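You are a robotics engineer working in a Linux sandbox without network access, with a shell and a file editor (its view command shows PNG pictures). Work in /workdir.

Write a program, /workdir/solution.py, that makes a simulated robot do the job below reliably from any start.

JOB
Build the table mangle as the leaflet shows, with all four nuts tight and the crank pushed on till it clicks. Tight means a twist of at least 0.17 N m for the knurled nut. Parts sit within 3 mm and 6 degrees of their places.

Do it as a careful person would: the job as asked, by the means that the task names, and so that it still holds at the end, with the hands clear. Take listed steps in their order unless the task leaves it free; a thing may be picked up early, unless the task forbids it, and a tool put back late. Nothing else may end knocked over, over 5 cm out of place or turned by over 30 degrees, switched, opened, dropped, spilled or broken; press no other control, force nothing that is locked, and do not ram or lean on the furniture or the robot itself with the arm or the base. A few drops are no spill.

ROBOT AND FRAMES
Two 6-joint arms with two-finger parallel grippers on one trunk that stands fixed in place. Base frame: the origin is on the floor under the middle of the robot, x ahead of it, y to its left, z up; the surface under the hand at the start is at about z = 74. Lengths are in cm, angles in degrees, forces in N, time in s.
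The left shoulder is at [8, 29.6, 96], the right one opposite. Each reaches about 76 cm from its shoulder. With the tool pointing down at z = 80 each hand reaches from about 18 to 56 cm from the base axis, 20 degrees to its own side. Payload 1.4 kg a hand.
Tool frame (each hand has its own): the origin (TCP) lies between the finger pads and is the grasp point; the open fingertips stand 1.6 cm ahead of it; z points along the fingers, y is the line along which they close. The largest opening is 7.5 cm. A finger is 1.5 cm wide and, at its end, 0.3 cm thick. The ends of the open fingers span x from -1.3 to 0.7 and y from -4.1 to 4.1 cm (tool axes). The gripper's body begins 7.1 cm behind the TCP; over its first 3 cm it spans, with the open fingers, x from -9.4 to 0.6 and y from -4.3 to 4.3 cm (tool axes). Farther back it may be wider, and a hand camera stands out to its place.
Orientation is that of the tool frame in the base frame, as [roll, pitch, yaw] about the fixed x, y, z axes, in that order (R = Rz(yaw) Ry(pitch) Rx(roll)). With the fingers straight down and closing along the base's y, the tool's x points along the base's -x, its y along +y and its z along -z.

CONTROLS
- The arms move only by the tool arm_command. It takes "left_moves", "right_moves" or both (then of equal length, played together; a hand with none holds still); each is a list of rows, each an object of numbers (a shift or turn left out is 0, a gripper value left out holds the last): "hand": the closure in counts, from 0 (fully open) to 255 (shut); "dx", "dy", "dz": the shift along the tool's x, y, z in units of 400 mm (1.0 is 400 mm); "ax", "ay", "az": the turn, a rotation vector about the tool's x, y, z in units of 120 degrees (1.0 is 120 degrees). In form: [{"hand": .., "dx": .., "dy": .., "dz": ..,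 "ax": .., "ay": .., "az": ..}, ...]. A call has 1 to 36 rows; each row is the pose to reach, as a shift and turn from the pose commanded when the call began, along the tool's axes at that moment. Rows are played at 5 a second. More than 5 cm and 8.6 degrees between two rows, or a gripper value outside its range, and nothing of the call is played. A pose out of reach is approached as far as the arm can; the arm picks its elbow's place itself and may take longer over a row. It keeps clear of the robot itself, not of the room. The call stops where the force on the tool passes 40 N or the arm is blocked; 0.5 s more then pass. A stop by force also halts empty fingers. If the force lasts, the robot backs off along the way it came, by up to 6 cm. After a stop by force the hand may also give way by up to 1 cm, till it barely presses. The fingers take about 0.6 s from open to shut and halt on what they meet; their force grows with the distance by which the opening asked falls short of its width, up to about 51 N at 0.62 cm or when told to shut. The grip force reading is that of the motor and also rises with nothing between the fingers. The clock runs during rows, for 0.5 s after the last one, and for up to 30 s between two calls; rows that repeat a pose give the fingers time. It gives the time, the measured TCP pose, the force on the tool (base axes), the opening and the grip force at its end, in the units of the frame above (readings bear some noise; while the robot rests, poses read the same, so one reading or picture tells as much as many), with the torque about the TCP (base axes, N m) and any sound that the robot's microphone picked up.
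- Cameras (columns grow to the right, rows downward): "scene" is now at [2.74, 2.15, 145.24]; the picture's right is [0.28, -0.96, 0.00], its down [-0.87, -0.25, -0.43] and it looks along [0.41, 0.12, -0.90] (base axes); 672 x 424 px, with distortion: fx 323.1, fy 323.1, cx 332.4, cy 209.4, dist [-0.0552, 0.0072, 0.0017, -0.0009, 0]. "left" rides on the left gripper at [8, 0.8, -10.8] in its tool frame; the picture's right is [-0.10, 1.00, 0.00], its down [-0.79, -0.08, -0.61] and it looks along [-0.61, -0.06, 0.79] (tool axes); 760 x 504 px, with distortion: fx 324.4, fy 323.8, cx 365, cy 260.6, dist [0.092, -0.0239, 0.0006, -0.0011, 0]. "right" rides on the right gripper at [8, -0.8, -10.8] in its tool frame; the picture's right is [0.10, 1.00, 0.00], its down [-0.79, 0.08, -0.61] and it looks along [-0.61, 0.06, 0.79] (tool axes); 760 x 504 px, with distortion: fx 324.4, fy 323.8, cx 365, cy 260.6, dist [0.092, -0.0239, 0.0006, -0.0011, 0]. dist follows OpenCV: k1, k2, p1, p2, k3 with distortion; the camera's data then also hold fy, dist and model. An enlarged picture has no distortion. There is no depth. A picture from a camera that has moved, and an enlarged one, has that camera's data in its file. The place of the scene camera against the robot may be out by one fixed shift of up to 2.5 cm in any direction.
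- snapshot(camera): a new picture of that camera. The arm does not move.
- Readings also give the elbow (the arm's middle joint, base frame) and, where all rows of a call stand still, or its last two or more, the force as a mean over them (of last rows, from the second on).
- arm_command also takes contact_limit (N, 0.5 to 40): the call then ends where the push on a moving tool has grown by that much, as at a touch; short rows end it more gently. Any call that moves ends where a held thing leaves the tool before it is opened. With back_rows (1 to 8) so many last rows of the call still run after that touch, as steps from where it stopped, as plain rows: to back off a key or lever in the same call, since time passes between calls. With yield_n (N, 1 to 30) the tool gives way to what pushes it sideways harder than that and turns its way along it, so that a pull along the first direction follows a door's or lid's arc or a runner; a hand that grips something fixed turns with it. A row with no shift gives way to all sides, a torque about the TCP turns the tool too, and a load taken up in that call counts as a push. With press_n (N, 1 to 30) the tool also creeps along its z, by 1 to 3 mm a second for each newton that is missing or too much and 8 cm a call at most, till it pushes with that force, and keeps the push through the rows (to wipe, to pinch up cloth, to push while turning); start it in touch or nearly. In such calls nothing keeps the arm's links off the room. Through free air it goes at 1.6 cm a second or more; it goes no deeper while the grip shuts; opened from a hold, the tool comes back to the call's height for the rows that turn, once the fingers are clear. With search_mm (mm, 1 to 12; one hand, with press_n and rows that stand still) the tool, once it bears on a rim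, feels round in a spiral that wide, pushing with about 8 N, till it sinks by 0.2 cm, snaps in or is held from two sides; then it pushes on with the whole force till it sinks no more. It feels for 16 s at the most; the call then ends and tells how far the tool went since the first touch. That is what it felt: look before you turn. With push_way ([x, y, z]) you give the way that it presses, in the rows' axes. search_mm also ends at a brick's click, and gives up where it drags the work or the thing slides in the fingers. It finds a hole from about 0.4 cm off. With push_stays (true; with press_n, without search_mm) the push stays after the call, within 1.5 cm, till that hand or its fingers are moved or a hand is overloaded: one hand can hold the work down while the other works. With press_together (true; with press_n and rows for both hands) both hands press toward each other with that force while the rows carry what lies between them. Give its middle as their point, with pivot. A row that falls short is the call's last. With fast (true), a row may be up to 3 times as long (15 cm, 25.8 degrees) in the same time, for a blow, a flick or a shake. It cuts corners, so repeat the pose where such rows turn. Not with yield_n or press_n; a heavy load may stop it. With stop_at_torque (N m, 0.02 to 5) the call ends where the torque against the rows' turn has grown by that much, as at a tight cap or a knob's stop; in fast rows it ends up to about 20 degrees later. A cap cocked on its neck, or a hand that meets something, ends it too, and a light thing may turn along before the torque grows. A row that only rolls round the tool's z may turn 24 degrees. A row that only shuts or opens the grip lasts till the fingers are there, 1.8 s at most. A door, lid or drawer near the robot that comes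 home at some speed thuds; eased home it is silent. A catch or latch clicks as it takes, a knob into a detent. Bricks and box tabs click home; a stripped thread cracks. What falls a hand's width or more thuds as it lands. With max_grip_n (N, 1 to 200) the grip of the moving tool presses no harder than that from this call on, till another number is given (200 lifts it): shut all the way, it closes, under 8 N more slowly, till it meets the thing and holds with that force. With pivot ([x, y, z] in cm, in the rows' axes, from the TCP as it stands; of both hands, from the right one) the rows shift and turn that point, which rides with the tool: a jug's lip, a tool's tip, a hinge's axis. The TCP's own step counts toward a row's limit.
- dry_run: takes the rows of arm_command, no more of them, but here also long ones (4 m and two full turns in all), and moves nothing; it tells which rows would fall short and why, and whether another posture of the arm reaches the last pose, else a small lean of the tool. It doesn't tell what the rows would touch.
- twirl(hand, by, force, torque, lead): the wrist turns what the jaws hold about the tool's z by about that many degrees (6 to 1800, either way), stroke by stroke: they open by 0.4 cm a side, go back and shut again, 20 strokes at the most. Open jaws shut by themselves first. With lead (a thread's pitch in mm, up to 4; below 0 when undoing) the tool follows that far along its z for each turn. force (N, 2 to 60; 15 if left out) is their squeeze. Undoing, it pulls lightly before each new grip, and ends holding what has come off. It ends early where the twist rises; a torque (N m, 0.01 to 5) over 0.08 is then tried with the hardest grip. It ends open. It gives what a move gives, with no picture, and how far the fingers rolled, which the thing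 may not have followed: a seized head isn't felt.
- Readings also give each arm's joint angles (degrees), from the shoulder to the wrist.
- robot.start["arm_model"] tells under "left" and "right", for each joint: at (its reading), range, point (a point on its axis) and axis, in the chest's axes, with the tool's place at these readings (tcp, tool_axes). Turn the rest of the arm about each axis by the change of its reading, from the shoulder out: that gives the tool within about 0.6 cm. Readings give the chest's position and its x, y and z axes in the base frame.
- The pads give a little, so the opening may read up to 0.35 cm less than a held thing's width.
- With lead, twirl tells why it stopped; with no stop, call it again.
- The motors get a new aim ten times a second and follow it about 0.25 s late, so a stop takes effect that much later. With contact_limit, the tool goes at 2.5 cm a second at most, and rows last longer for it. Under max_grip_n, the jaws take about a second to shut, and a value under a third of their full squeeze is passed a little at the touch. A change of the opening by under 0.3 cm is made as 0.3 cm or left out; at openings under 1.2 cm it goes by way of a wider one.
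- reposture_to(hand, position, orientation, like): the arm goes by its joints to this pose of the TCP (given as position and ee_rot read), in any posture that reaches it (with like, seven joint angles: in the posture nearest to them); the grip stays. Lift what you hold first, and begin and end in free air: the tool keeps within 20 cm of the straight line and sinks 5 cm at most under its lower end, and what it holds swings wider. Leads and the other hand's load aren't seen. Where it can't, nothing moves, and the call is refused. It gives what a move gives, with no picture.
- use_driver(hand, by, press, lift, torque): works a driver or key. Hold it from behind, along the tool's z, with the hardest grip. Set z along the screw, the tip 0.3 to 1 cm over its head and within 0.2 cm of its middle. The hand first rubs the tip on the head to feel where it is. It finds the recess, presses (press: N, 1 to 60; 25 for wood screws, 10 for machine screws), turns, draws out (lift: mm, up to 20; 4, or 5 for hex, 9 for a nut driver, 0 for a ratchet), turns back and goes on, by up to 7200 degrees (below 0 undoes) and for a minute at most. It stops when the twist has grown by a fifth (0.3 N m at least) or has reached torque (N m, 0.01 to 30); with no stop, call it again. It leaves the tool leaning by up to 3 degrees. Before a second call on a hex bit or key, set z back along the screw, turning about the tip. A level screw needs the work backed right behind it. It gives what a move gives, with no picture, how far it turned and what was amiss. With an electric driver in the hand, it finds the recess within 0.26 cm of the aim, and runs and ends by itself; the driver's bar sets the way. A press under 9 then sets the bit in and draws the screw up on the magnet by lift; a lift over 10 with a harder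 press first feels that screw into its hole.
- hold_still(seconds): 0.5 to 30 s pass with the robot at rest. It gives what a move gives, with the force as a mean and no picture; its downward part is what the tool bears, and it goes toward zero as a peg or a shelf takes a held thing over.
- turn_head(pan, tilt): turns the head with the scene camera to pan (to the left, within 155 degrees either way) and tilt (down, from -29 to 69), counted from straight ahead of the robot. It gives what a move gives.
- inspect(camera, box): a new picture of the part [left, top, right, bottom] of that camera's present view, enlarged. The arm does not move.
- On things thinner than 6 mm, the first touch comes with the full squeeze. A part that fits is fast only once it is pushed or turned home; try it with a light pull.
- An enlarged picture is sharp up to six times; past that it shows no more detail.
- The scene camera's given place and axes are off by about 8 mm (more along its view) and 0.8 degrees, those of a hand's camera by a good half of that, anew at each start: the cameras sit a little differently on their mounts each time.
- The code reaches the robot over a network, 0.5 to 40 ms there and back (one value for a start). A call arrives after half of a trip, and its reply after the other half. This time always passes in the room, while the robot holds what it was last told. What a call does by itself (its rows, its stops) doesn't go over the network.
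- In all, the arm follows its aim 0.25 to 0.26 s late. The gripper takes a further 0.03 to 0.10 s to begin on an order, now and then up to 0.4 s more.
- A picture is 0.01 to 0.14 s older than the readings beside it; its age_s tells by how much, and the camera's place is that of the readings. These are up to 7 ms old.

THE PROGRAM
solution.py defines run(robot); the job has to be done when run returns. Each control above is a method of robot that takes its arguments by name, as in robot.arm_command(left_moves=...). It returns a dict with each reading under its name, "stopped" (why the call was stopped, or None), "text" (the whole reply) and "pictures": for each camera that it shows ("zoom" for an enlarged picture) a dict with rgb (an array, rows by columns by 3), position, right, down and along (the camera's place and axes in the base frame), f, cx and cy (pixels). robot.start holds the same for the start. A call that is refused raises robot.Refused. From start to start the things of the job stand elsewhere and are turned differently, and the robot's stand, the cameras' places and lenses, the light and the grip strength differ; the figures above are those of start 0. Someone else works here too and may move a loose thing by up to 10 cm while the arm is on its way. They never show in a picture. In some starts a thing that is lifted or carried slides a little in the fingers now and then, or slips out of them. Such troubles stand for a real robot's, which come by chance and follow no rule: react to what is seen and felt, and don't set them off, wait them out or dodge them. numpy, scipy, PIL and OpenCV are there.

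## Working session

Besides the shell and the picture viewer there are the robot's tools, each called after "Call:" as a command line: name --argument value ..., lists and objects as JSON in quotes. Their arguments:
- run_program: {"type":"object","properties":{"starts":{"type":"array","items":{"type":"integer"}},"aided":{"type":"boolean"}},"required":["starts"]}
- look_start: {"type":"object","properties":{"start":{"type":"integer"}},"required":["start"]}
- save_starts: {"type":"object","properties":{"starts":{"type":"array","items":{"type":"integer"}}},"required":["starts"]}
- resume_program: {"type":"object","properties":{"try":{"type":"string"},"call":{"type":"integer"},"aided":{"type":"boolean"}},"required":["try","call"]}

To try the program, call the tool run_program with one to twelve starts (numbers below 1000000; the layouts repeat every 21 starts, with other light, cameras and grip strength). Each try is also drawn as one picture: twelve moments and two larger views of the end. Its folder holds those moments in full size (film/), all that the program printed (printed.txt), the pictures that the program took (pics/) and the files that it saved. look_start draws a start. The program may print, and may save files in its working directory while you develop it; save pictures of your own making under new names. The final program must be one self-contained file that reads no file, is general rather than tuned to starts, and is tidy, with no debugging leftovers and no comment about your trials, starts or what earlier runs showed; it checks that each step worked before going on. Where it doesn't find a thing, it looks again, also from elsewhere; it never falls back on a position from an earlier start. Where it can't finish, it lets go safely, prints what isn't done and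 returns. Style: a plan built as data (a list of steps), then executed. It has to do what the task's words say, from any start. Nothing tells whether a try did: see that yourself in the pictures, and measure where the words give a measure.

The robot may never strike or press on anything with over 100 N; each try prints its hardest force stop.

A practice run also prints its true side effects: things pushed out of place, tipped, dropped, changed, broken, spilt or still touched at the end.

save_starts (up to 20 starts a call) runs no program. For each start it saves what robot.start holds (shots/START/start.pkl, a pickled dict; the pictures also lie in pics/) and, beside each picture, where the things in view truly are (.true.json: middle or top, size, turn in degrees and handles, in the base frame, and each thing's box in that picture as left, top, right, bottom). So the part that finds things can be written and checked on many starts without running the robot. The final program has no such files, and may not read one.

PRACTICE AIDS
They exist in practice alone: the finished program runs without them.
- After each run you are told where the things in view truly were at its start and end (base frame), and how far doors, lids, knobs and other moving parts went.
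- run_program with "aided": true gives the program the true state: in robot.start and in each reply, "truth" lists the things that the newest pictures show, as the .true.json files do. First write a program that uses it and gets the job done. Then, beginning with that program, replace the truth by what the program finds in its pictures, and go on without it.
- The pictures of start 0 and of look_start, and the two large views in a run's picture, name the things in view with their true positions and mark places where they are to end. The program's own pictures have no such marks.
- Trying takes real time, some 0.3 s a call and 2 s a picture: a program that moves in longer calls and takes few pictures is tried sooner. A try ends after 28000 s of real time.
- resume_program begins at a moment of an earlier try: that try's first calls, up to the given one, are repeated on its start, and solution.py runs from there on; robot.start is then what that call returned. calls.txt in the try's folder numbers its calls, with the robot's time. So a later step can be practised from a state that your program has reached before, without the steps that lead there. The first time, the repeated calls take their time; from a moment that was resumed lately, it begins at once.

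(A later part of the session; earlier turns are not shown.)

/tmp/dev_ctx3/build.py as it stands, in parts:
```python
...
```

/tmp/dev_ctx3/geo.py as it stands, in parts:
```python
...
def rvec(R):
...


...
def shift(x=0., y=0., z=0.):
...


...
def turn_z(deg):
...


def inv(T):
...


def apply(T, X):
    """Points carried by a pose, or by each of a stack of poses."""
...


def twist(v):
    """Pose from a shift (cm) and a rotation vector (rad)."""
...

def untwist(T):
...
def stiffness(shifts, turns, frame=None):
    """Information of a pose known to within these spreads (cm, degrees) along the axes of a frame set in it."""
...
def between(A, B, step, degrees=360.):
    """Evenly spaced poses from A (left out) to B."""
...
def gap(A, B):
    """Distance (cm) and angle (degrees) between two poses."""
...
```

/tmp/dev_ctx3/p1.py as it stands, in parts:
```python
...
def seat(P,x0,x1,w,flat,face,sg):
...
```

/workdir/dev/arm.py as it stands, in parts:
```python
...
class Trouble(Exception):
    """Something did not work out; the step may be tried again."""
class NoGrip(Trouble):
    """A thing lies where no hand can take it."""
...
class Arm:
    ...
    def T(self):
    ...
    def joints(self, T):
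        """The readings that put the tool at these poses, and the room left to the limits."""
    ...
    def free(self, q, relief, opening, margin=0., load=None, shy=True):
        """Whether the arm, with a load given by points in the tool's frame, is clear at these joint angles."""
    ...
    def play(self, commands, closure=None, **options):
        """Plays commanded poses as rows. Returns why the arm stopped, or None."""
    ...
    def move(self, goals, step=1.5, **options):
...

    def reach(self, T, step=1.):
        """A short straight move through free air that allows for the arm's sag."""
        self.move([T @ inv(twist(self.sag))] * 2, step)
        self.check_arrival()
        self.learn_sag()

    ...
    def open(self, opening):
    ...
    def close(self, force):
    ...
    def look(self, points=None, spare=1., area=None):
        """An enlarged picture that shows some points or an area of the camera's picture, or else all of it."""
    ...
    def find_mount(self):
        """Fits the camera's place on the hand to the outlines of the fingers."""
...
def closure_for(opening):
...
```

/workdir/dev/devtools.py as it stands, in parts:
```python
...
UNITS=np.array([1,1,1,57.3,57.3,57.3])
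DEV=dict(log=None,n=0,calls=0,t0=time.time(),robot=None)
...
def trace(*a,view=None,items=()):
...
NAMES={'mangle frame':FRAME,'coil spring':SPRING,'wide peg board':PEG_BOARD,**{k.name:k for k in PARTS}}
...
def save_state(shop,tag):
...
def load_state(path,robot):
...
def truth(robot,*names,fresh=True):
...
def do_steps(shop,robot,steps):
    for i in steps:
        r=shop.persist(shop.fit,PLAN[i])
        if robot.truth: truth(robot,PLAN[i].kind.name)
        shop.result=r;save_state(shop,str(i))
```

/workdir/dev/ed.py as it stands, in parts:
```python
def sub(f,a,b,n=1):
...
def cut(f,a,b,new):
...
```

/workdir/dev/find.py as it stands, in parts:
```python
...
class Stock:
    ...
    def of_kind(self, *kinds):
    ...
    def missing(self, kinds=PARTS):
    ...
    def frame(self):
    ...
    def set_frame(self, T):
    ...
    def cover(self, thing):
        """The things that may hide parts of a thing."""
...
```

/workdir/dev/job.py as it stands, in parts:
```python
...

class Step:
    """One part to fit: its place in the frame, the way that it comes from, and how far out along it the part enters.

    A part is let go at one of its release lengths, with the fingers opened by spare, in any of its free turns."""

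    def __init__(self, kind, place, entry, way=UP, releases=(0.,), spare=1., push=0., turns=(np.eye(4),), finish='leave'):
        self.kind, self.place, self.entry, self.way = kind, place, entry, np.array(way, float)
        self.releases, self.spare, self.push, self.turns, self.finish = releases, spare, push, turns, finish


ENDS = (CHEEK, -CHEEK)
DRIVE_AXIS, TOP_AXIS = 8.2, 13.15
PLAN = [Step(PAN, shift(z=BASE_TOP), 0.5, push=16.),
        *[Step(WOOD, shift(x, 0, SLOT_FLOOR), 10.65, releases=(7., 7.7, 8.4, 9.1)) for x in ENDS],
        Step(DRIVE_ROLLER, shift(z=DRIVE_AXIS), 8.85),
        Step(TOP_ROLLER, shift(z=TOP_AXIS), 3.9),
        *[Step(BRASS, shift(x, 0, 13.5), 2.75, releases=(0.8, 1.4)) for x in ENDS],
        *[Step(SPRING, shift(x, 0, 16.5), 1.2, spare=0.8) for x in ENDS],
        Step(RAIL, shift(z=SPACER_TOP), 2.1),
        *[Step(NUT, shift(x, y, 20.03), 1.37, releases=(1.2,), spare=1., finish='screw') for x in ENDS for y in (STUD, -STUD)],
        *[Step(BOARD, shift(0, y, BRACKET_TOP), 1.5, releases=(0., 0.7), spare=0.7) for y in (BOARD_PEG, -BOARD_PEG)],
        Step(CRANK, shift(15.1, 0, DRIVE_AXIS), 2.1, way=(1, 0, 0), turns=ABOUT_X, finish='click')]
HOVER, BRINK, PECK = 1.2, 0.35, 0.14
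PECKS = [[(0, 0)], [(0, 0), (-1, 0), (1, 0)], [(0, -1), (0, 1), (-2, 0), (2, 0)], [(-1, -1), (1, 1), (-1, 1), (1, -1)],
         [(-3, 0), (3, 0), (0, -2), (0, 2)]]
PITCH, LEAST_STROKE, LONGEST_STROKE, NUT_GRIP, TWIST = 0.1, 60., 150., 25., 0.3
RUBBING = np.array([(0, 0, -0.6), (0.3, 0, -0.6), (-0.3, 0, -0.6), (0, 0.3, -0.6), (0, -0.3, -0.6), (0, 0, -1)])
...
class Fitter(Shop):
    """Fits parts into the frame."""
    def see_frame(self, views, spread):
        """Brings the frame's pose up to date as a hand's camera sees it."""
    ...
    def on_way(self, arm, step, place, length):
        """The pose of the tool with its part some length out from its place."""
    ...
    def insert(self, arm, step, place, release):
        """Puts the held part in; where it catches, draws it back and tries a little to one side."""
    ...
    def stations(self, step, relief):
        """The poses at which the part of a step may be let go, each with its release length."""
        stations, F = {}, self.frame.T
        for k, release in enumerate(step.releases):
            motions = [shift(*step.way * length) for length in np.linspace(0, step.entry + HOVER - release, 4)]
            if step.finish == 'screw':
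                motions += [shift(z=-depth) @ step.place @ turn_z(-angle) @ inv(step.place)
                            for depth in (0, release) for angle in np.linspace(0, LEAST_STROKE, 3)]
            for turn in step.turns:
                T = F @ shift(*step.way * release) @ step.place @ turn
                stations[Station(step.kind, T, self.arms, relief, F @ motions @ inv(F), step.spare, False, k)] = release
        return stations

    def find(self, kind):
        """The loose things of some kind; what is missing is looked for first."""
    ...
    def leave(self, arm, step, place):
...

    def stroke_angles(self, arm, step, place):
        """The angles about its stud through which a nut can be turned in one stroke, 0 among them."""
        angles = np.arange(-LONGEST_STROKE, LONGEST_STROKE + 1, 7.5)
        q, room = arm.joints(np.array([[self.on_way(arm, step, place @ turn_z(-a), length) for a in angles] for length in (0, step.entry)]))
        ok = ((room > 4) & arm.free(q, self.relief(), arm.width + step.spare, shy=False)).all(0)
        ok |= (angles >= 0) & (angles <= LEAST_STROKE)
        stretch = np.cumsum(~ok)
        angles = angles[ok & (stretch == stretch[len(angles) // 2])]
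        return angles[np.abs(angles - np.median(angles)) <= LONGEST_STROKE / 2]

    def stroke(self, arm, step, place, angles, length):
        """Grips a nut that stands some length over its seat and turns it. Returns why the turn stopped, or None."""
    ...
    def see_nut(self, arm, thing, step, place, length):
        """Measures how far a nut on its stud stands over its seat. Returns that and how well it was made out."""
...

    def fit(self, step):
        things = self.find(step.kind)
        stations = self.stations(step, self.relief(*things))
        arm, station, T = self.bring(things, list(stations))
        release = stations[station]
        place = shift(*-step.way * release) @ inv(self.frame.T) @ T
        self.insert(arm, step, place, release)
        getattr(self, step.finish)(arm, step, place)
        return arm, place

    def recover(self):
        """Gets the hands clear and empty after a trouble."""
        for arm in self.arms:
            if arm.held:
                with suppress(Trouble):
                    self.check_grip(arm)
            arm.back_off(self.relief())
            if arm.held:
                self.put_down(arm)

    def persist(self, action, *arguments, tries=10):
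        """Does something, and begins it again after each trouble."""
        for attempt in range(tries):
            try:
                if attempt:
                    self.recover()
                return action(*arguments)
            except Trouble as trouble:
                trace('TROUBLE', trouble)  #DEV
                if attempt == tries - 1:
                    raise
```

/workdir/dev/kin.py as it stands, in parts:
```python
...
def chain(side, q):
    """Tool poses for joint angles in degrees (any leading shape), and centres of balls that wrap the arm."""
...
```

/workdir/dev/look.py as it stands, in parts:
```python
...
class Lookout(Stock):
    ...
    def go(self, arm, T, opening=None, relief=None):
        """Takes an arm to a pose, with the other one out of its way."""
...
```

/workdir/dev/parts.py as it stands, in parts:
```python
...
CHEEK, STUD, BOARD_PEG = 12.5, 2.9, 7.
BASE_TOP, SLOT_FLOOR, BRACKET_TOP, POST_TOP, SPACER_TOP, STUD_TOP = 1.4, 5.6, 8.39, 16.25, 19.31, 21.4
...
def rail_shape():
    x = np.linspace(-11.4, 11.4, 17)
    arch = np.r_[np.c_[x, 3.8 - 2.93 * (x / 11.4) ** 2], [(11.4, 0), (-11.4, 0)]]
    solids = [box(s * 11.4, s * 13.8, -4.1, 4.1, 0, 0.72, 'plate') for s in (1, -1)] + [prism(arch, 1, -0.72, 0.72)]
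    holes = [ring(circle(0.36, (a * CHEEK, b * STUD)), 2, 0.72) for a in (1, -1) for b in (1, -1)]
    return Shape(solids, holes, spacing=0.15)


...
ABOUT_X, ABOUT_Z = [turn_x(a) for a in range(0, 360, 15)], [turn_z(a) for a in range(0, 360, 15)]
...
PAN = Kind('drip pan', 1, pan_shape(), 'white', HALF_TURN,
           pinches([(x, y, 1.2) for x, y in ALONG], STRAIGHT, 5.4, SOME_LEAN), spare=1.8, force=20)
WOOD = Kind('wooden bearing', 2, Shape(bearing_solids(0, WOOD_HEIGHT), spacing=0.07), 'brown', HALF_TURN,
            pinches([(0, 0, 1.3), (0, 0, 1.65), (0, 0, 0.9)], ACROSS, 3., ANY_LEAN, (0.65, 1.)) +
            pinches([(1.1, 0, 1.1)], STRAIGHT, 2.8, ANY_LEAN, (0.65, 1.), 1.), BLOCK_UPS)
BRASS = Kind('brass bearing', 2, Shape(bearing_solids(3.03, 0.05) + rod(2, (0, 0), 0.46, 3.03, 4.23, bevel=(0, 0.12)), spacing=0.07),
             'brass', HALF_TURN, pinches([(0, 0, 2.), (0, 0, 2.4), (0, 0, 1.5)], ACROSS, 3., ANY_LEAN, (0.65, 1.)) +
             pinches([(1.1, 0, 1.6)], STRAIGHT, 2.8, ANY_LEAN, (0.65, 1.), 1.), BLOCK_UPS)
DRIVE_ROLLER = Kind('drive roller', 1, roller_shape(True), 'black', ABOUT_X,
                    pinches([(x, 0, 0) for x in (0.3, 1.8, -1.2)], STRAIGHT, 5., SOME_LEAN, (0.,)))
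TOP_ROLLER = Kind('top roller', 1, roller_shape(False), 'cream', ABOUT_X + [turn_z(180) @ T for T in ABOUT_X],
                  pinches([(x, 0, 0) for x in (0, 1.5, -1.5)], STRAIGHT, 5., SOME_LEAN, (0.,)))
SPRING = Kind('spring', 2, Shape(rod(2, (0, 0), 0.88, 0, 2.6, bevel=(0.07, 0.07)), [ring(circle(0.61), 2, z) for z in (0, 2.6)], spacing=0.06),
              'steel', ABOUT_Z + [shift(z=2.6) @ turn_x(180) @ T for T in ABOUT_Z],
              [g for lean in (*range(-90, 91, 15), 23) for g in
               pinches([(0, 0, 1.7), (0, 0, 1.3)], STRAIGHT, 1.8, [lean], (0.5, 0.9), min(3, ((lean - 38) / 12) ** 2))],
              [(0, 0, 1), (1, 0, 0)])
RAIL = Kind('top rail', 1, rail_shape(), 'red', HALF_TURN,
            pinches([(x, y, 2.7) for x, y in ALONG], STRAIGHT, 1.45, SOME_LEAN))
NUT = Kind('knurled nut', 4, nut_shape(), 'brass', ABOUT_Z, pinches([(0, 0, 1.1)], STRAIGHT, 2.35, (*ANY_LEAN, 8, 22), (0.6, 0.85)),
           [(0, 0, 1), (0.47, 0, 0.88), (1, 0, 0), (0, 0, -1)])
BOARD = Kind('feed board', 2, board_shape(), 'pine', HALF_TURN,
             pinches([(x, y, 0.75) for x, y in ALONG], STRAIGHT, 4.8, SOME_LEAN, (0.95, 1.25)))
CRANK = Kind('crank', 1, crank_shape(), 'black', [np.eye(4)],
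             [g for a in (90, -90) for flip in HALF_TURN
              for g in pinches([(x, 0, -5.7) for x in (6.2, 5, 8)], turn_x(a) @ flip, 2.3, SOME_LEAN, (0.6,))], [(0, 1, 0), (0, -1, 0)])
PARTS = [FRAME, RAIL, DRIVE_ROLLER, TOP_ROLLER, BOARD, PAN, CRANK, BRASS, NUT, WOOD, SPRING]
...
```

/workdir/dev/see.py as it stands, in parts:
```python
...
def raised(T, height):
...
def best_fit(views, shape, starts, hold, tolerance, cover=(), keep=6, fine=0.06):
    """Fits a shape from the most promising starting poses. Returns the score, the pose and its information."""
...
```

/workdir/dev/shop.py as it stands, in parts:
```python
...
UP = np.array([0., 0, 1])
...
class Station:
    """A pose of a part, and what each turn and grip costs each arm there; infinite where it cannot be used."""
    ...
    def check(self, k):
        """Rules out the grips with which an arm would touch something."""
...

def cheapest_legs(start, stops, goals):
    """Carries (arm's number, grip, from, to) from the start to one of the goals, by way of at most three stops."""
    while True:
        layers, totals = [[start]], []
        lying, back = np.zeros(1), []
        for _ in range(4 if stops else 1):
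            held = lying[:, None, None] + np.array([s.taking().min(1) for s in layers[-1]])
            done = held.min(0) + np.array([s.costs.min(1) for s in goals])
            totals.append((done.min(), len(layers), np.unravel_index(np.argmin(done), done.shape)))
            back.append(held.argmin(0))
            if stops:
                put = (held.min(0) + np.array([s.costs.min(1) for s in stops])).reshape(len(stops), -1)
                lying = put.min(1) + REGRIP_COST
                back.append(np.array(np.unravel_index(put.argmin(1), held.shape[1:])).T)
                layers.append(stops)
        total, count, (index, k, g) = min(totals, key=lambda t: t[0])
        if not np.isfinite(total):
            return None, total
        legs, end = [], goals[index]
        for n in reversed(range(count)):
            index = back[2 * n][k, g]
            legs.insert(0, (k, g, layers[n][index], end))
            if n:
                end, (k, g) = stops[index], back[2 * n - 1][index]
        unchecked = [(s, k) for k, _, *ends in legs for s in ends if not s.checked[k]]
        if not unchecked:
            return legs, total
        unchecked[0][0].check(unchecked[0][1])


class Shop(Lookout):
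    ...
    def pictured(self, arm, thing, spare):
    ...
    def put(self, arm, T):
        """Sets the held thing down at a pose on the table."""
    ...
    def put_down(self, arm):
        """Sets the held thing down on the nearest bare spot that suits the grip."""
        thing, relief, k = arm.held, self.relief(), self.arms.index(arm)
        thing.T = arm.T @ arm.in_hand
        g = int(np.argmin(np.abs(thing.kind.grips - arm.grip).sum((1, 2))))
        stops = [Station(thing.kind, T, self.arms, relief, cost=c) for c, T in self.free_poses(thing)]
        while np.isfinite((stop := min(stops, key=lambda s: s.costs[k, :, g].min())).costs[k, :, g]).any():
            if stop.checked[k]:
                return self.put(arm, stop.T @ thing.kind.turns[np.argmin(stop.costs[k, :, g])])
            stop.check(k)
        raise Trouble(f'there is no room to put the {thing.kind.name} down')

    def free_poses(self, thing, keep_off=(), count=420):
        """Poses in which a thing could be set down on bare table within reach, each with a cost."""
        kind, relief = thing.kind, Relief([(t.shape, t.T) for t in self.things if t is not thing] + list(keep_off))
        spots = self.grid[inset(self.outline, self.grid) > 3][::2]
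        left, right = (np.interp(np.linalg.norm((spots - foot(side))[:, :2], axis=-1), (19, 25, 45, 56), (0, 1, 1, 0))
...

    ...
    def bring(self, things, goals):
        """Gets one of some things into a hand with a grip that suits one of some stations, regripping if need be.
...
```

```bash
cd /workdir/dev; ../L ' (side|frame|seat) ' | sed 's/sag .*//' | cut -c1-250 | head -90
```

```text
c447 legs nut 1 1.43 left leans 8.32 7.71 [21.68 12.89 74.78] [41.67 45.73 95.17]
c449 confirm nut knurled nut .80 .23
c449 refine nut .74 [0 .04 .05] .49 #1
c451 refine nut .76 [-.03 .10 .09] .28 #2
c453 gripped nut 2.20 51.30 [-.06 -.06 -.01 -.10 -.37 .09]
c457 held nut .74 [-.05 0 -.03 .28 .83 .01] #4
c457   ERR nut [0 .02 -.03] tilt 1.00 [0, 0, 1]
c457 align nut .31 [.03 -.50 2.84 .43 .03 -.58] 
c459 held nut .78 [-.07 0 -.01 .51 .54 -.02] #6
c459   ERR nut [.05 -.03 -.01] tilt .63 [0, 0, 0]
c459 align nut .07 [-.02 -.04 1.66 -.13 .09 .01] 
c460 lower 1.08 [-.03 -.01 .98 -.14 .20 .05] [1.50 .80 -.10]
c460 angles -90 60
c461 stroke .88 [-.12 -.05 .06 -.13 .59 .18] [.90 1.10 .20] [-.02 -.01 .02] 2.24 26.10
c465 nut .74 .69 #8
c465   TRUE nut [-18.61 2.75 .80] 106.00 tilt 0 [0 1.60]
c465   TRUE nut [12.51 2.94 21.50] -51.00 tilt 0 [20.70 22.30]
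c468 stroke .69 [-.08 -.18 -.12 .04 .54 .04] [-.40 -1.00 .30] [-.04 .07 .04] 2.24 21.80
c472 nut .71 .62 #10
c472   TRUE nut [-18.61 2.75 .80] 106.00 tilt 0 [0 1.60]
c472   TRUE nut [12.51 2.94 21.50] 161.00 tilt 0 [20.70 22.30]
c475 stroke .62 [.07 -.19 -.05 .08 .96 -.05] [3.70 3.30 1.10] [.01 .11 .04] 2.24 22.50
c479 nut .74 .59 #12
c479   TRUE nut [-18.61 2.75 .80] 106.00 tilt 0 [0 1.60]
c479   TRUE nut [12.51 2.94 21.40] 11.00 tilt 0 [20.60 22.20]
c482 stroke .59 [.09 -.23 -.04 -.02 1.11 -.18] [-.10 .90 1.80] [-.07 .12 .05] 2.24 22.00
c487 stroke .55 [.08 -.25 -.10 -.08 1.00 .01] [-4.60 -.50 -.70] [0 -.03 .06] 2.24 24.60
c491 nut .70 .49 #14
c491   TRUE nut [-18.61 2.75 .80] 106.00 tilt 0 [0 1.60]
c491   TRUE nut [12.51 2.94 21.30] 70 tilt 0 [20.50 22.10]
c494 stroke .49 [.14 -.26 -.09 .30 1.19 -.21] [0 1.40 .40] [.05 -.10 .05] 2.24 22.30
c499 stroke .45 [.14 -.26 -.11 .08 1.29 -.31] [-5.00 -.50 -.70] [.09 -.09 .03] 2.24 21.20
c504 stroke .40 [.14 -.27 -.04 .10 1.28 -.21] [-5.20 -.30 -.50] [.01 -.11 .07] 2.24 23.90
c509 stroke .36 [.18 -.27 -.17 -.10 1.17 -.21] [4.50 1.80 2.10] [-.09 .22 .07] 2.24 22.30
c513 nut .75 .37 #16
c513   TRUE nut [-18.61 2.75 .80] 106.00 tilt 0 [0 1.60]
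c513   TRUE nut [12.51 2.94 21.20] -170 tilt 0 [20.40 22.00]
c516 stroke .37 [.15 -.23 -.11 .15 1.23 -.09] [-1.80 1.60 .10] [.10 -.08 .02] 2.24 22.20
c521 stroke .32 [.16 -.21 -.13 -.15 1.22 -.09] [3.00 1.90 2.10] [-.09 .24 .03] 2.24 22.50
c526 stroke .28 [.16 -.22 .02 .05 1.33 -.09] [-5.20 -.40 .50] [0 -.05 .10] 2.24 21.40
c531 stroke .24 [.16 -.22 -.08 -.08 1.33 -.29] [-1.30 -.20 -.60] [.05 -.07 .07] 2.24 24.20
c535 nut .73 .17 #18
c535   TRUE nut [-18.61 2.75 .80] 106.00 tilt 0 [0 1.60]
c535   TRUE nut [12.51 2.84 21.00] -54.00 tilt 0 [20.20 21.80]
c538 stroke .17 [.18 -.26 -.14 .05 1.40 -.32] [-4.60 -.30 .30] [.11 -.04 .08] 2.24 22.20
c543 stroke .13 [.16 -.24 -.13 -.11 1.28 -.12] [3.80 2.30 .90] [-.11 .27 .05] 2.24 22.00
c548 stroke .09 [-.15 -.22 -.03 -.10 .42 -.87] [-4.80 -1.20 -.20] [.11 -.09 .17] 2.20 21.70
c553 stroke .05 [-.18 -.22 -.09 -.15 .51 -.57] [2.10 1.30 1.70] [-.12 .05 .08] 2.20 22.10
c557 nut .74 .06 #20
c557   TRUE nut [-18.61 2.75 .80] 106.00 tilt 0 [0 1.60]
c557   TRUE nut [12.51 2.84 20.90] -64.00 tilt 0 [20.10 21.70]
c560 stroke .06 [-.20 -.24 -.04 .02 .49 -.44] [-3.40 -1.10 1.10] [.06 -.02 .03] 2.20 22.40
c564 REPLY arm_command {'max_grip_n': 25.0, 'stop_at_torque': .3} t: 991.9 | stopped in row 4 (left hand): the torque grew by the amount asked; the commanded pose is now
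c564 stroke .02 [-.68 -.39 -.04 -20.91 1.17 -138.30] [1.20 .50 3.10] [0 -.09 -.06] 2.24 25.30
c566 nut .75 .13 #22
c566   TRUE nut [-18.61 2.75 .80] 106.00 tilt 0 [0 1.60]
c566   TRUE nut [12.51 2.84 20.90] -65.00 tilt 0 [20.10 21.70]
c568   TRUE nut [-18.61 2.75 .80] 106.00 tilt 0 [0 1.60]
c568   TRUE nut [12.51 2.84 20.90] -65.00 tilt 0 [20.10 21.70]
c569 STATE 10 t=996 real=377
c569 END real=377
```

```bash
cd /workdir/runs; nproc; for d in 013*; do echo $d $(stat -c '%w' $d | cut -c12-19) $(stat -c '%y' $d/log.txt $d/calls.txt | cut -c12-19) $(tail -1 $d/log.txt) $(tail -1 $d/calls.txt); done; grep STATE 026*/log.txt; cat 029*/calls.txt | sed -n '460,482p'
```

```text
2
013_start21 18:20:06 18:20:18 00:00:00 c13 END real=10 13 9.7 s inspect
013_start22 18:20:33 18:20:45 00:00:00 c13 END real=11 13 10.1 s inspect
013_start23 18:20:19 18:20:35 00:00:00 c14 END real=14 14 14.3 s inspect
013_start24 18:20:21 18:20:37 00:00:00 c14 END real=13 14 12.6 s inspect
013_start25 18:20:22 18:20:35 00:00:00 c13 END real=11 13 10.1 s inspect
013_start26 18:20:22 18:20:38 00:00:00 c14 END real=13 14 12.8 s inspect
013_start27 18:20:06 18:20:20 00:00:00 c14 END real=12 14 12.8 s inspect
013_start28 18:20:04 18:20:17 00:00:00 c13 END real=10 13 10.5 s inspect
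013_start29 18:20:05 18:20:20 00:00:00 c14 END real=12 14 12.7 s inspect
013_start30 18:20:34 18:20:48 00:00:00 c13 END real=12 13 12.0 s inspect
c185 STATE 1 t=338 real=127
c221 STATE 2 t=403 real=213
c253 STATE 3 t=449 real=282
c287 STATE 4 t=495 real=353
c312 STATE 5 t=533 real=409
c350 STATE 6 t=600 real=495
c387 STATE 7 t=656 real=572
460 761.0 s arm_command
461 763.4 s arm_command
462 764.5 s arm_command
463 768.5 s arm_command
464 769.8 s arm_command
465 769.8 s inspect
466 770.9 s arm_command
467 775.0 s arm_command
468 776.5 s arm_command
469 777.6 s arm_command
470 781.5 s arm_command
471 782.8 s arm_command
472 782.8 s inspect
473 784.0 s arm_command
474 788.3 s arm_command
475 789.9 s arm_command
476 791.0 s arm_command
477 795.0 s arm_command
478 796.3 s arm_command
479 796.3 s inspect
480 797.4 s arm_command
481 801.7 s arm_command
482 803.2 s arm_command
```

```bash
cd /workdir/dev; cat > e7.py <<'E'
from devtools import *
@guarded
def run(robot):
    shop=load_state('029_start8/state_10.pkl',robot);L,R=shop.arms
    arm,place=shop.result;arm=L;step=PLAN[10]
    nut=[t for t in shop.of_kind(NUT) if t.place is not None][0]
    P=lambda a,l=0.06: shop.on_way(arm,step,place@turn_z(-a),l)
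    arm.move([P(-60,3),P(-60)],1.);shop.see_nut(arm,nut,step,place,0.);arm.reach(P(-60));arm.close(200)
    truth(robot,'nut',fresh=False)
    for a in list(np.arange(-60,-20,2.))+list(np.arange(-20,30,5.)):
        arm.play(chain('left',arm.joints(np.array([P(a)]*3))[0])[0])
        lag=np.degrees(rvec(P(a)[:3,:3]@arm.T[:3,:3].T))
        arm.look(apply(nut.T,nut.shape.corners),3.5)
        t=[x for x in robot.truth if 'nut' in x['name'] and x['centre'][2]>90][0]
        trace('ramp',a,lag,np.array(arm['torque']),np.array(arm['wrist_force']),arm['width'],t['yaw'],t['centre'],{k:v for k,v in t.items() if k not in('name','centre','size','yaw','tilt','foot_top_z','box')})
    arm.open(3.4)
E
python3 build.py e7
```

```text
2414 lines
```

Call:
resume_program --try "029_start8" --call 569 --aided true

```text
start 8: the program ran to its end; ended at 1037 s after 65 calls; force stops 0; side effects: none; picture: runs/030_start8/film.png
truly, at the start (base frame, cm): mangle frame middle [45.2, 33.2, 84.7], turned -92.0 degrees; drip pan middle [35.7, 79.3, 75.0], turned -73.0 degrees; drive roller middle [42.4, 53.1, 77.4], turned 90.0 degrees; top roller middle [41.0, 61.8, 77.4], turned -90.0 degrees; wooden bearing middle [63.8, 18.1, 75.1], turned -170.0 degrees; brass bearing middle [41.4, -24.0, 76.1], turned 152.0 degrees; coil spring middle [45.2, 5.8, 75.3], turned 93.0 degrees; feed board middle [40.3, -2.7, 74.6], turned -90.0 degrees; wooden bearing middle [27.1, -18.4, 75.1], turned -32.0 degrees; brass bearing middle [59.1, -0.9, 76.1], turned -85.0 degrees; coil spring middle [21.8, 28.4, 75.3], turned -90.0 degrees; feed board middle [50.8, -2.1, 74.6], turned -95.0 degrees; top rail middle [29.1, 29.9, 75.9], turned -87.0 degrees; knurled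 nut middle [55.0, -6.9, 74.8], turned 68.0 degrees; knurled nut middle [41.8, 14.7, 74.8], turned -166.0 degrees; knurled nut middle [22.5, 13.1, 74.8], turned 1.0 degrees
truly, at the end (base frame, cm): mangle frame middle [45.2, 33.2, 84.7], turned -92.0 degrees; drip pan middle [45.2, 33.2, 76.6], turned 88.0 degrees; drive roller middle [45.3, 34.5, 82.2], turned 178.0 degrees; top roller middle [45.2, 32.9, 87.1], turned -2.0 degrees; wooden bearing middle [44.8, 20.7, 80.7], turned 88.0 degrees; brass bearing middle [34.1, -18.2, 75.4], turned -144.0 degrees; coil spring middle [45.9, 45.8, 91.8], turned 81.0 degrees; feed board middle [40.3, -2.7, 74.6], turned -90.0 degrees; wooden bearing middle [45.6, 45.7, 80.7], turned 87.0 degrees; brass bearing middle [45.7, 45.7, 89.6], turned -92.0 degrees; coil spring middle [44.8, 21.2, 90.3], turned -4.0 degrees; feed board middle [50.8, -2.1, 74.6], turned -95.0 degrees; top rail middle [45.1, 33.1, 95.2], turned 88.0 degrees; knurled nut middle [55.0, -6.9, 74.8], turned 68.0 degrees; knurled nut middle [41.8, 14.7, 74.8], turned -166.0 degrees; knurled nut middle [42.8, 45.8, 94.9], turned 8.0 degrees
```

```bash
cd /workdir/dev; ../L ' (side|frame|seat) ' | sed 's/sag .*//' | cut -c1-250 | head -90
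```

```text
c571 nut .74 .12 #2
c571   TRUE nut [-18.61 2.75 .80] 106.00 tilt 0 [0 1.60]
c571   TRUE nut [12.51 2.84 20.90] -65.00 tilt 0 [20.10 21.70]
c573   TRUE nut [-18.61 2.75 .80] 106.00 tilt 0 [0 1.60]
c573   TRUE nut [12.51 2.84 20.90] -64.00 tilt 0 [20.10 21.70]
c575 ramp -60 [-.13 -.07 -.09] [-.06 .11 -.02] [.30 .80 .90] 2.20 24.00 [42.8, 45.8, 94.9] {}
c577 ramp -58.00 [.03 -.29 -1.03] [-.01 -.27 .10] [-4.60 -1.10 1.30] 2.20 24.00 [42.8, 45.8, 94.9] {}
c579 ramp -56.00 [.07 -.05 -1.60] [.06 -.25 .14] [-2.80 -1.80 .30] 2.20 23.00 [42.8, 45.8, 94.9] {}
c581 ramp -54.00 [.01 -.07 -2.02] [-.01 -.31 .21] [.60 .40 1.30] 2.20 23.00 [42.8, 45.8, 94.9] {}
c583 ramp -52.00 [-.10 .04 -2.22] [-.03 -.04 .30] [-.10 .10 -.60] 2.17 23.00 [42.8, 45.8, 94.9] {}
c585 ramp -50 [-.06 -.02 -2.43] [0 -.07 .36] [-.30 -1.90 .20] 2.20 22.00 [42.8, 45.8, 94.9] {}
c587 ramp -48.00 [.03 .01 -2.54] [-.05 -.13 .34] [-2.30 -2.30 .20] 2.20 21.00 [42.8, 45.8, 94.9] {}
c589 ramp -46.00 [-.09 -.09 -2.97] [-.13 -.24 .34] [-.50 .80 -.20] 2.20 19.00 [42.8, 45.8, 94.9] {}
c591 ramp -44.00 [.08 -.11 -2.98] [-.07 -.16 .39] [-1.40 -.60 .20] 2.20 18.00 [42.8, 45.8, 94.9] {}
c593 ramp -42.00 [-.02 .16 -3.06] [-.07 -.19 .40] [-2.20 -.50 .40] 2.20 17.00 [42.8, 45.8, 94.9] {}
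c595 ramp -40 [-.08 .17 -3.28] [.07 -.06 .43] [-1.60 .50 .30] 2.20 16.00 [42.8, 45.8, 94.9] {}
c597 ramp -38.00 [.02 .20 -3.29] [-.07 -.10 .48] [-1.70 -.30 .30] 2.20 14.00 [42.8, 45.8, 94.9] {}
c599 ramp -36.00 [.05 .01 -3.52] [-.12 -.10 .44] [-2.50 -1.10 0] 2.20 13.00 [42.8, 45.8, 94.9] {}
c601 ramp -34.00 [-.04 .23 -2.92] [.04 .04 .42] [2.60 .20 1.10] 2.20 13.00 [42.8, 45.8, 94.9] {}
c603 ramp -32.00 [-.09 .12 -3.15] [-.08 -.02 .38] [.60 .50 1.00] 2.20 12.00 [42.8, 45.8, 94.9] {}
c605 ramp -30 [-.06 .22 -3.06] [-.01 -.01 .41] [-.10 -.40 .40] 2.20 12.00 [42.8, 45.8, 94.9] {}
c607 ramp -28.00 [-.24 .13 -2.90] [-.14 -.08 .36] [-.70 1.20 0] 2.20 12.00 [42.8, 45.8, 94.9] {}
c609 ramp -26.00 [-.06 .08 -2.51] [.02 -.17 .37] [-5.10 -2.60 .50] 2.24 11.00 [42.8, 45.8, 94.9] {}
c611 ramp -24.00 [-.12 -.01 -2.44] [-.12 -.26 .30] [.20 0 .40] 2.24 11.00 [42.8, 45.8, 94.9] {}
c613 ramp -22.00 [-.23 -.01 -2.07] [-.17 -.20 .31] [0 .80 .40] 2.24 11.00 [42.8, 45.8, 94.9] {}
c615 ramp -20 [.10 .05 -1.85] [-.06 -.21 .25] [-3.20 -1.10 0] 2.20 11.00 [42.8, 45.8, 94.9] {}
c617 ramp -15.00 [-.31 .09 -1.45] [-.14 -.09 .15] [1.80 1.30 -.40] 2.20 11.00 [42.8, 45.8, 94.9] {}
c619 ramp -10 [-.23 .23 -1.97] [-.27 -.14 .27] [.40 1.60 -.30] 2.17 10 [42.8, 45.8, 94.9] {}
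c621 ramp -5.00 [-.24 .24 -3.20] [-.02 -.15 .44] [-2.70 -.90 .50] 2.17 10 [42.8, 45.8, 94.9] {}
c623 ramp 0 [-.24 .56 -3.14] [-.14 -.13 .46] [2.40 1.00 1.60] 2.20 9.00 [42.8, 45.8, 94.9] {}
c625 ramp 5.00 [-.05 -.09 -2.87] [-.21 -.15 .44] [-2.30 0 .20] 2.24 9.00 [42.8, 45.8, 94.9] {}
c627 ramp 10 [-.10 -.05 -2.51] [-.17 -.08 .26] [2.00 2.30 1.80] 2.24 9.00 [42.8, 45.8, 94.9] {}
c629 ramp 15.00 [-.02 .22 -1.85] [-.13 0 .19] [2.60 2.10 .50] 2.20 9.00 [42.8, 45.8, 94.9] {}
c631 ramp 20 [-.17 .22 -1.61] [-.17 .07 .18] [2.90 2.60 -.30] 2.17 9.00 [42.8, 45.8, 94.9] {}
c633 ramp 25.00 [-.07 .41 -2.93] [-.01 -.17 .37] [.70 .90 1.20] 2.17 8.00 [42.8, 45.8, 94.9] {}
c634 END real=478
```

```bash
cd /workdir/dev
cat > /tmp/e.py <<'E'
from ed import *
cut('job.py',"class Step:","HOVER, BRINK",'''class Step:
    """Something to do with a part: its place in the frame, the way that it comes from, and how far out along it it enters.

    A part is let go at one of its release lengths, with the fingers opened by spare, in any of its free turns."""

    def __init__(self, action, kind, place, entry, way=UP, releases=(0.,), spare=1., push=0., turns=(np.eye(4),)):
        self.action, self.kind, self.place, self.entry, self.way = action, kind, place, entry, np.array(way, float)
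        self.releases, self.spare, self.push, self.turns = releases, spare, push, turns


ENDS = (CHEEK, -CHEEK)
STUDS = [(x, y) for x in ENDS for y in (STUD, -STUD)]
DRIVE_AXIS, TOP_AXIS, NUT_SEAT, THREAD = 8.2, 13.15, 20.12, 0.6
PLAN = [Step('fit', PAN, shift(z=BASE_TOP), 0.5, push=16.),
        *[Step('fit', WOOD, shift(x, 0, SLOT_FLOOR), 10.65, releases=(7., 7.7, 8.4, 9.1)) for x in ENDS],
        Step('fit', DRIVE_ROLLER, shift(z=DRIVE_AXIS), 8.85),
        Step('fit', TOP_ROLLER, shift(z=TOP_AXIS), 3.9),
        *[Step('fit', BRASS, shift(x, 0, 13.5), 2.75, releases=(0.8, 1.4)) for x in ENDS],
        *[Step('fit', SPRING, shift(x, 0, 16.5), 1.2, spare=0.8) for x in ENDS],
        Step('fit', RAIL, shift(z=SPACER_TOP), 2.1),
        *[step for x, y in STUDS for step in (Step('fit', NUT, shift(x, y, NUT_SEAT + THREAD), 0.7, releases=(0.1,)),
                                              Step('tighten', NUT, shift(x, y, NUT_SEAT), THREAD, spare=1.1))],
        *[Step('fit', BOARD, shift(0, y, BRACKET_TOP), 1.5, releases=(0., 0.7), spare=0.7) for y in (BOARD_PEG, -BOARD_PEG)],
        Step('fit', CRANK, shift(15.1, 0, DRIVE_AXIS), 2.1, way=(1, 0, 0), turns=ABOUT_X)]
''')
sub('job.py',"PITCH, LEAST_STROKE, LONGEST_STROKE, NUT_GRIP, TWIST = 0.1, 60., 150., 25., 0.3","PITCH, LEAST_STROKE, LONGEST_STROKE = 0.1, 60., 112.5\nRUNNING_GRIP, SEATING_TWIST, TIGHT_TWIST, LEAST_TWIST = 25., 0.18, 0.36, 0.28")
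sub('job.py',"if step.finish == 'screw':","if step.action == 'tighten':")
sub('job.py',"""                motions += [shift(z=-depth) @ step.place @ turn_z(-angle) @ inv(step.place)
                            for depth in (0, release) for angle in np.linspace(0, LEAST_STROKE, 3)]""","""                motions += [shift(z=length) @ step.place @ turn_z(-angle) @ inv(step.place)
                            for length in (0, step.entry) for angle in np.linspace(0, LEAST_STROKE, 3)]""")
cut('job.py',"    def stroke_angles(","    def recover(",'''    def fit(self, step):
        things = self.find(step.kind)
        stations = self.stations(step, self.relief(*things))
        arm, station, T = self.bring(things, list(stations))
        release = stations[station]
        place = shift(*-step.way * release) @ inv(self.frame.T) @ T
        self.insert(arm, step, place, release)
        self.leave(arm, step, place)

    def fitted(self, step):
        return min((t for t in self.of_kind(step.kind) if t.place is not None), key=lambda t: gap(t.place, step.place)[0])

    def stroke_angles(self, arm, step, place, relief):
        """The angles about its stud through which a nut can be turned in one stroke."""
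        angles = np.arange(-LONGEST_STROKE, LONGEST_STROKE + 1, 7.5)
        q, room = arm.joints(np.array([[self.on_way(arm, step, place @ turn_z(-a), length) for a in angles] for length in (0, step.entry)]))
        ok = ((room > 4) & arm.free(q, relief, arm.width + step.spare, shy=False)).all(0)
        ok |= (angles >= 0) & (angles <= LEAST_STROKE)
        stretch = np.cumsum(~ok)
        angles = angles[ok & (stretch == stretch[len(angles) // 2])]
        return angles[np.abs(angles - np.median(angles) - 1) <= LONGEST_STROKE / 2 + 3.7]

    def see_nut(self, arm, nut, step, length):
        """Measures how far a nut on its stud stands over its seat."""
        views = [self.pictured(arm, nut, 3.5)]
        self.see_frame(views, 0.25)
        starts = [self.frame.T @ shift(z=length + dz) @ step.place for dz in np.arange(-0.6, 0.61, 0.2)]
        score, T, _ = best_fit(views, nut.shape, starts, stiffness((0.005, 0.005, 0.3), 0.2), 0.07, self.cover(nut), 3, 0.035)
        length = (inv(self.frame.T @ step.place) @ T)[2, 3]
        trace('nut', score, length, view=views[0], items=[(nut.shape, T)])  #DEV
        if score < 0.4:
            raise Trouble('the nut is not to be made out on its stud')
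        nut.place = shift(z=max(length, 0)) @ step.place
        self.set_frame(self.frame.T)
        return length

    def try_twist(self, arm, poses):
        """Turns a nut by small steps with the hardest grip till it resists as a tight one. Returns the greatest twist."""
        arm.close(200)
        twists = []
        for T in between(poses[0], poses[4], 1., 2.5):
            arm.move([T] * 2)
            twists.append(arm['torque'][2])
            if twists[-1] > TIGHT_TWIST or len(twists) > 3 and max(twists) < SEATING_TWIST:
                break
        trace('twists', np.array(twists))  #DEV
        return np.mean(sorted(twists)[-2:])

    def tighten(self, step):
        """Runs a nut down its stud stroke by stroke, and turns it tight."""
        nut = self.fitted(step)
        relief = self.relief(nut)
        station, k, turn, g = cheapest(list(self.stations(step, relief)))
        arm, place = self.arms[k], step.place @ NUT.turns[turn]
        arm.in_hand, arm.width = inv(NUT.grips[g]), NUT.widths[g]
        angles, length, opening = self.stroke_angles(arm, step, place, relief), step.entry, arm.width + step.spare
        self.go(arm, self.on_way(arm, step, place, step.entry + HOVER + 0.6), opening)
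        length = self.see_nut(arm, nut, step, length)
        arm.reach(self.on_way(arm, step, place, length))
        arm.sweep_through([self.on_way(arm, step, place @ turn_z(-a), length) for a in angles[angles <= 0][::-1]])
        seated, advance = False, PITCH * np.ptp(angles) / 360
        for count in range(int(2 * THREAD / advance)):
            if count % 5 == 0 or seated:
                length = self.see_nut(arm, nut, step, length)
            poses = [self.on_way(arm, step, place @ turn_z(-a), max(0, length) - 0.04) for a in angles]
            if seated or length < -0.12:
                arm.move(poses[0])
                if self.try_twist(arm, poses) > LEAST_TWIST and length < 0.22:
                    arm.move(arm.T)
                    arm.open(opening)
                    arm.move(raised(arm.aim, 3), 1.)
                    return
            else:
                arm.move(poses[0]) if count % 5 == 0 else None
            now = int(np.argmin([gap(T, arm.aim)[1] for T in poses]))
            seated = arm.sweep_through(poses[now:], 255, max_grip_n=RUNNING_GRIP, stop_at_torque=SEATING_TWIST)
            trace('stroke', length, untwist(inv(poses[-1]) @ arm.T) * UNITS, np.array(arm['wrist_force']), arm['torque'][2], arm['width'])  #DEV
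            now = int(np.argmin([gap(T, arm.aim)[1] for T in poses]))
            arm.sweep_through(poses[now::-1], closure_for(opening))
            length -= advance
        raise Trouble('the nut does not come tight')

''')
sub('job.py',"""            if seated or length < -0.12:
                arm.move(poses[0])
                if self.try_twist(arm, poses) > LEAST_TWIST and length < 0.22:
                    arm.move(arm.T)
                    arm.open(opening)
                    arm.move(raised(arm.aim, 3), 1.)
                    return
            else:
                arm.move(poses[0]) if count % 5 == 0 else None
""","""            if gap(arm.aim, poses[0])[0] > 0.08:
                arm.move(poses[0])
            if (seated or length < -0.12) and self.try_twist(arm, poses) > LEAST_TWIST and length < 0.22:
                arm.move(arm.T)
                arm.open(opening)
                arm.move(raised(arm.aim, 3), 1.)
                return
""")
sub('arm.py',"    def reach(self",'''    def sweep_through(self, poses, closure=None, **options):
        """Works the fingers where the tool stands, then plays poses as rows. Returns why the arm stopped, or None."""
        return self.play(np.array([self.commanded, *chain(self.side, self.joints(np.array(poses))[0])[0]]), closure, **options)

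    def reach(self''')
sub('shop.py',"def cheapest_legs(",'''def cheapest(stations, extra=0.):
    """The station, and the numbers of the arm, the turn and the grip, that cost least."""
    while True:
        station = min(stations, key=lambda s: (s.costs + extra).min())
        k, turn, g = np.unravel_index(np.argmin(station.costs + extra), station.costs.shape)
        if not np.isfinite((station.costs + extra)[k, turn, g]):
            raise NoGrip(f'no pose of the hand suits the {station.kind.name}')
        if station.checked[k]:
            return station, k, turn, g
        station.check(k)


def cheapest_legs(''')
cut('shop.py',"        thing, relief, k = arm.held","    def free_poses(",'''        thing, relief = arm.held, self.relief()
        thing.T = arm.T @ arm.in_hand
        others = np.full((2, 1, len(thing.kind.grips)), np.inf)
        others[self.arms.index(arm), :, np.argmin(np.abs(thing.kind.grips - arm.grip).sum((1, 2)))] = 0
        stop, _, turn, _ = cheapest([Station(thing.kind, T, self.arms, relief, cost=c) for c, T in self.free_poses(thing)], others)
        self.put(arm, stop.T @ thing.kind.turns[turn])

''')
sub('parts.py',"-4.1, 4.1, 0, 0.72, 'plate')","-4.1, 4.1, 0, 0.76, 'plate')")
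sub('parts.py',"(a * CHEEK, b * STUD)), 2, 0.72)","(a * CHEEK, b * STUD)), 2, 0.76)")
sub('devtools.py',"r=shop.persist(shop.fit,PLAN[i])","r=shop.persist(getattr(shop,PLAN[i].action),PLAN[i])")
E
PYTHONPATH=. python3 /tmp/e.py; ls e*.py; cat e4.py e3.py 2>/dev/null | head -40
```

```text
e1.py
e2.py
e3.py
e4.py
e5.py
e6.py
e7.py
ed.py
from devtools import *
def compare(shop,robot):
    E=[]
    for t in robot.start['truth']:
        c=shop.of_kind(NAMES[t['name']]);e=min([t['centre']-x.centre for x in c]+[np.ones(3)*9],key=np.linalg.norm);E.append(e)
    trace('map errors',*['%.1f'%np.linalg.norm(e) for e in E],np.median(E,0))
@guarded
def run(robot):
    shop=Fitter(robot);L,R=shop.arms
    shop.map_table()
    for arm in shop.arms: arm.find_mount()
    shop.calibrate(L,9);shop.park(L);shop.calibrate(R,7);trace(L.errors);trace(R.errors)
    shop.survey();shop.sweep(PARTS);compare(shop,robot);save_state(shop,'map')
    DEV["shop"]=shop;do_steps(shop,robot,range(11))
from devtools import *
@guarded
def run(robot):
    shop=Shop(robot);L,R=shop.arms
    shop.things=[from_truth(t) for t in robot.start['truth'] if t['name'] in NAMES]
    shop.frame=shop.of_kind(FRAME)[0];shop.frame_places=[level(shop.frame.T)]
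    shop.things.append(Thing(Kind('x',1,Shape([box(64,80,-45,5,74,100)]),[np.eye(4)]),np.eye(4)))
    out=[]
    for arm in shop.arms:
        arm.find_mount()
    shop.park(L);shop.calibrate(R,4,45);shop.park(R);shop.calibrate(L,6,40)
    def shots(arm,name,c,r,n,near,far):
        P=np.array(c)+np.array([[r,0,0],[-r,0,0],[0,r,0],[0,-r,0],[0,0,1.]])
        T,q=shop.viewpoints(arm,P,near,far,20000);chosen=[0]
        C=(T@arm.mount)[:,:3,3]
        while len(chosen)<n: chosen.append(int(np.argmax(np.linalg.norm(C[:,None]-C[chosen],axis=2).min(1))))
        for k in chosen:
            try: arm.travel(T[k],shop.relief())
            except Trouble as e: trace(e);continue
            v=arm.look(P,.6);v.cover=[];out.append((name,v.rgb,v.T,v.f,v.c))
    shots(L,'crank',(48,55.5,75.2),5.5,5,14,20);shots(L,'cradle',(46,40,75),9,3,18,26);shop.park(L)
    shots(R,'spring',(22.8,-36.1,75.3),1.2,3,14,17);shots(R,'nut',(34.7,-44.5,74.8),1.4,3,14,17);shots(R,'peg',(22,-17,74.9),13,2,24,30)
    pickle.dump(out,open('views.pkl','wb'))
```

```bash
cd /workdir/dev; cat >> job.py <<'E'

    def prepare(self):
        """Maps the table, and learns the errors of the arms and their cameras."""
        self.persist(self.map_table, tries=3)
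        for arm, count in zip(self.arms, (9, 7)):
            arm.find_mount()
            self.persist(self.calibrate, arm, count, tries=3)
            self.persist(self.park, arm)
        self.persist(self.survey)
        self.persist(self.sweep, PARTS)
E
cat > e4.py <<'E'
from devtools import *
def compare(shop,robot):
    E=[]
    for t in robot.start['truth']:
        c=shop.of_kind(NAMES[t['name']]);e=min([t['centre']-x.centre for x in c]+[np.ones(3)*9],key=np.linalg.norm);E.append(e)
    m=np.median(E,0);trace('map errors',*['%s %.1f'%(t['name'][:9],np.linalg.norm(e-m)) for e,t in zip(E,robot.start['truth']) if np.linalg.norm(e-m)>.5],m,'missing',*[k.name for k in shop.missing()])
@guarded
def run(robot):
    shop=Fitter(robot);shop.prepare();compare(shop,robot);save_state(shop,'map')
E
python3 build.py e4
```

```text
2450 lines
```

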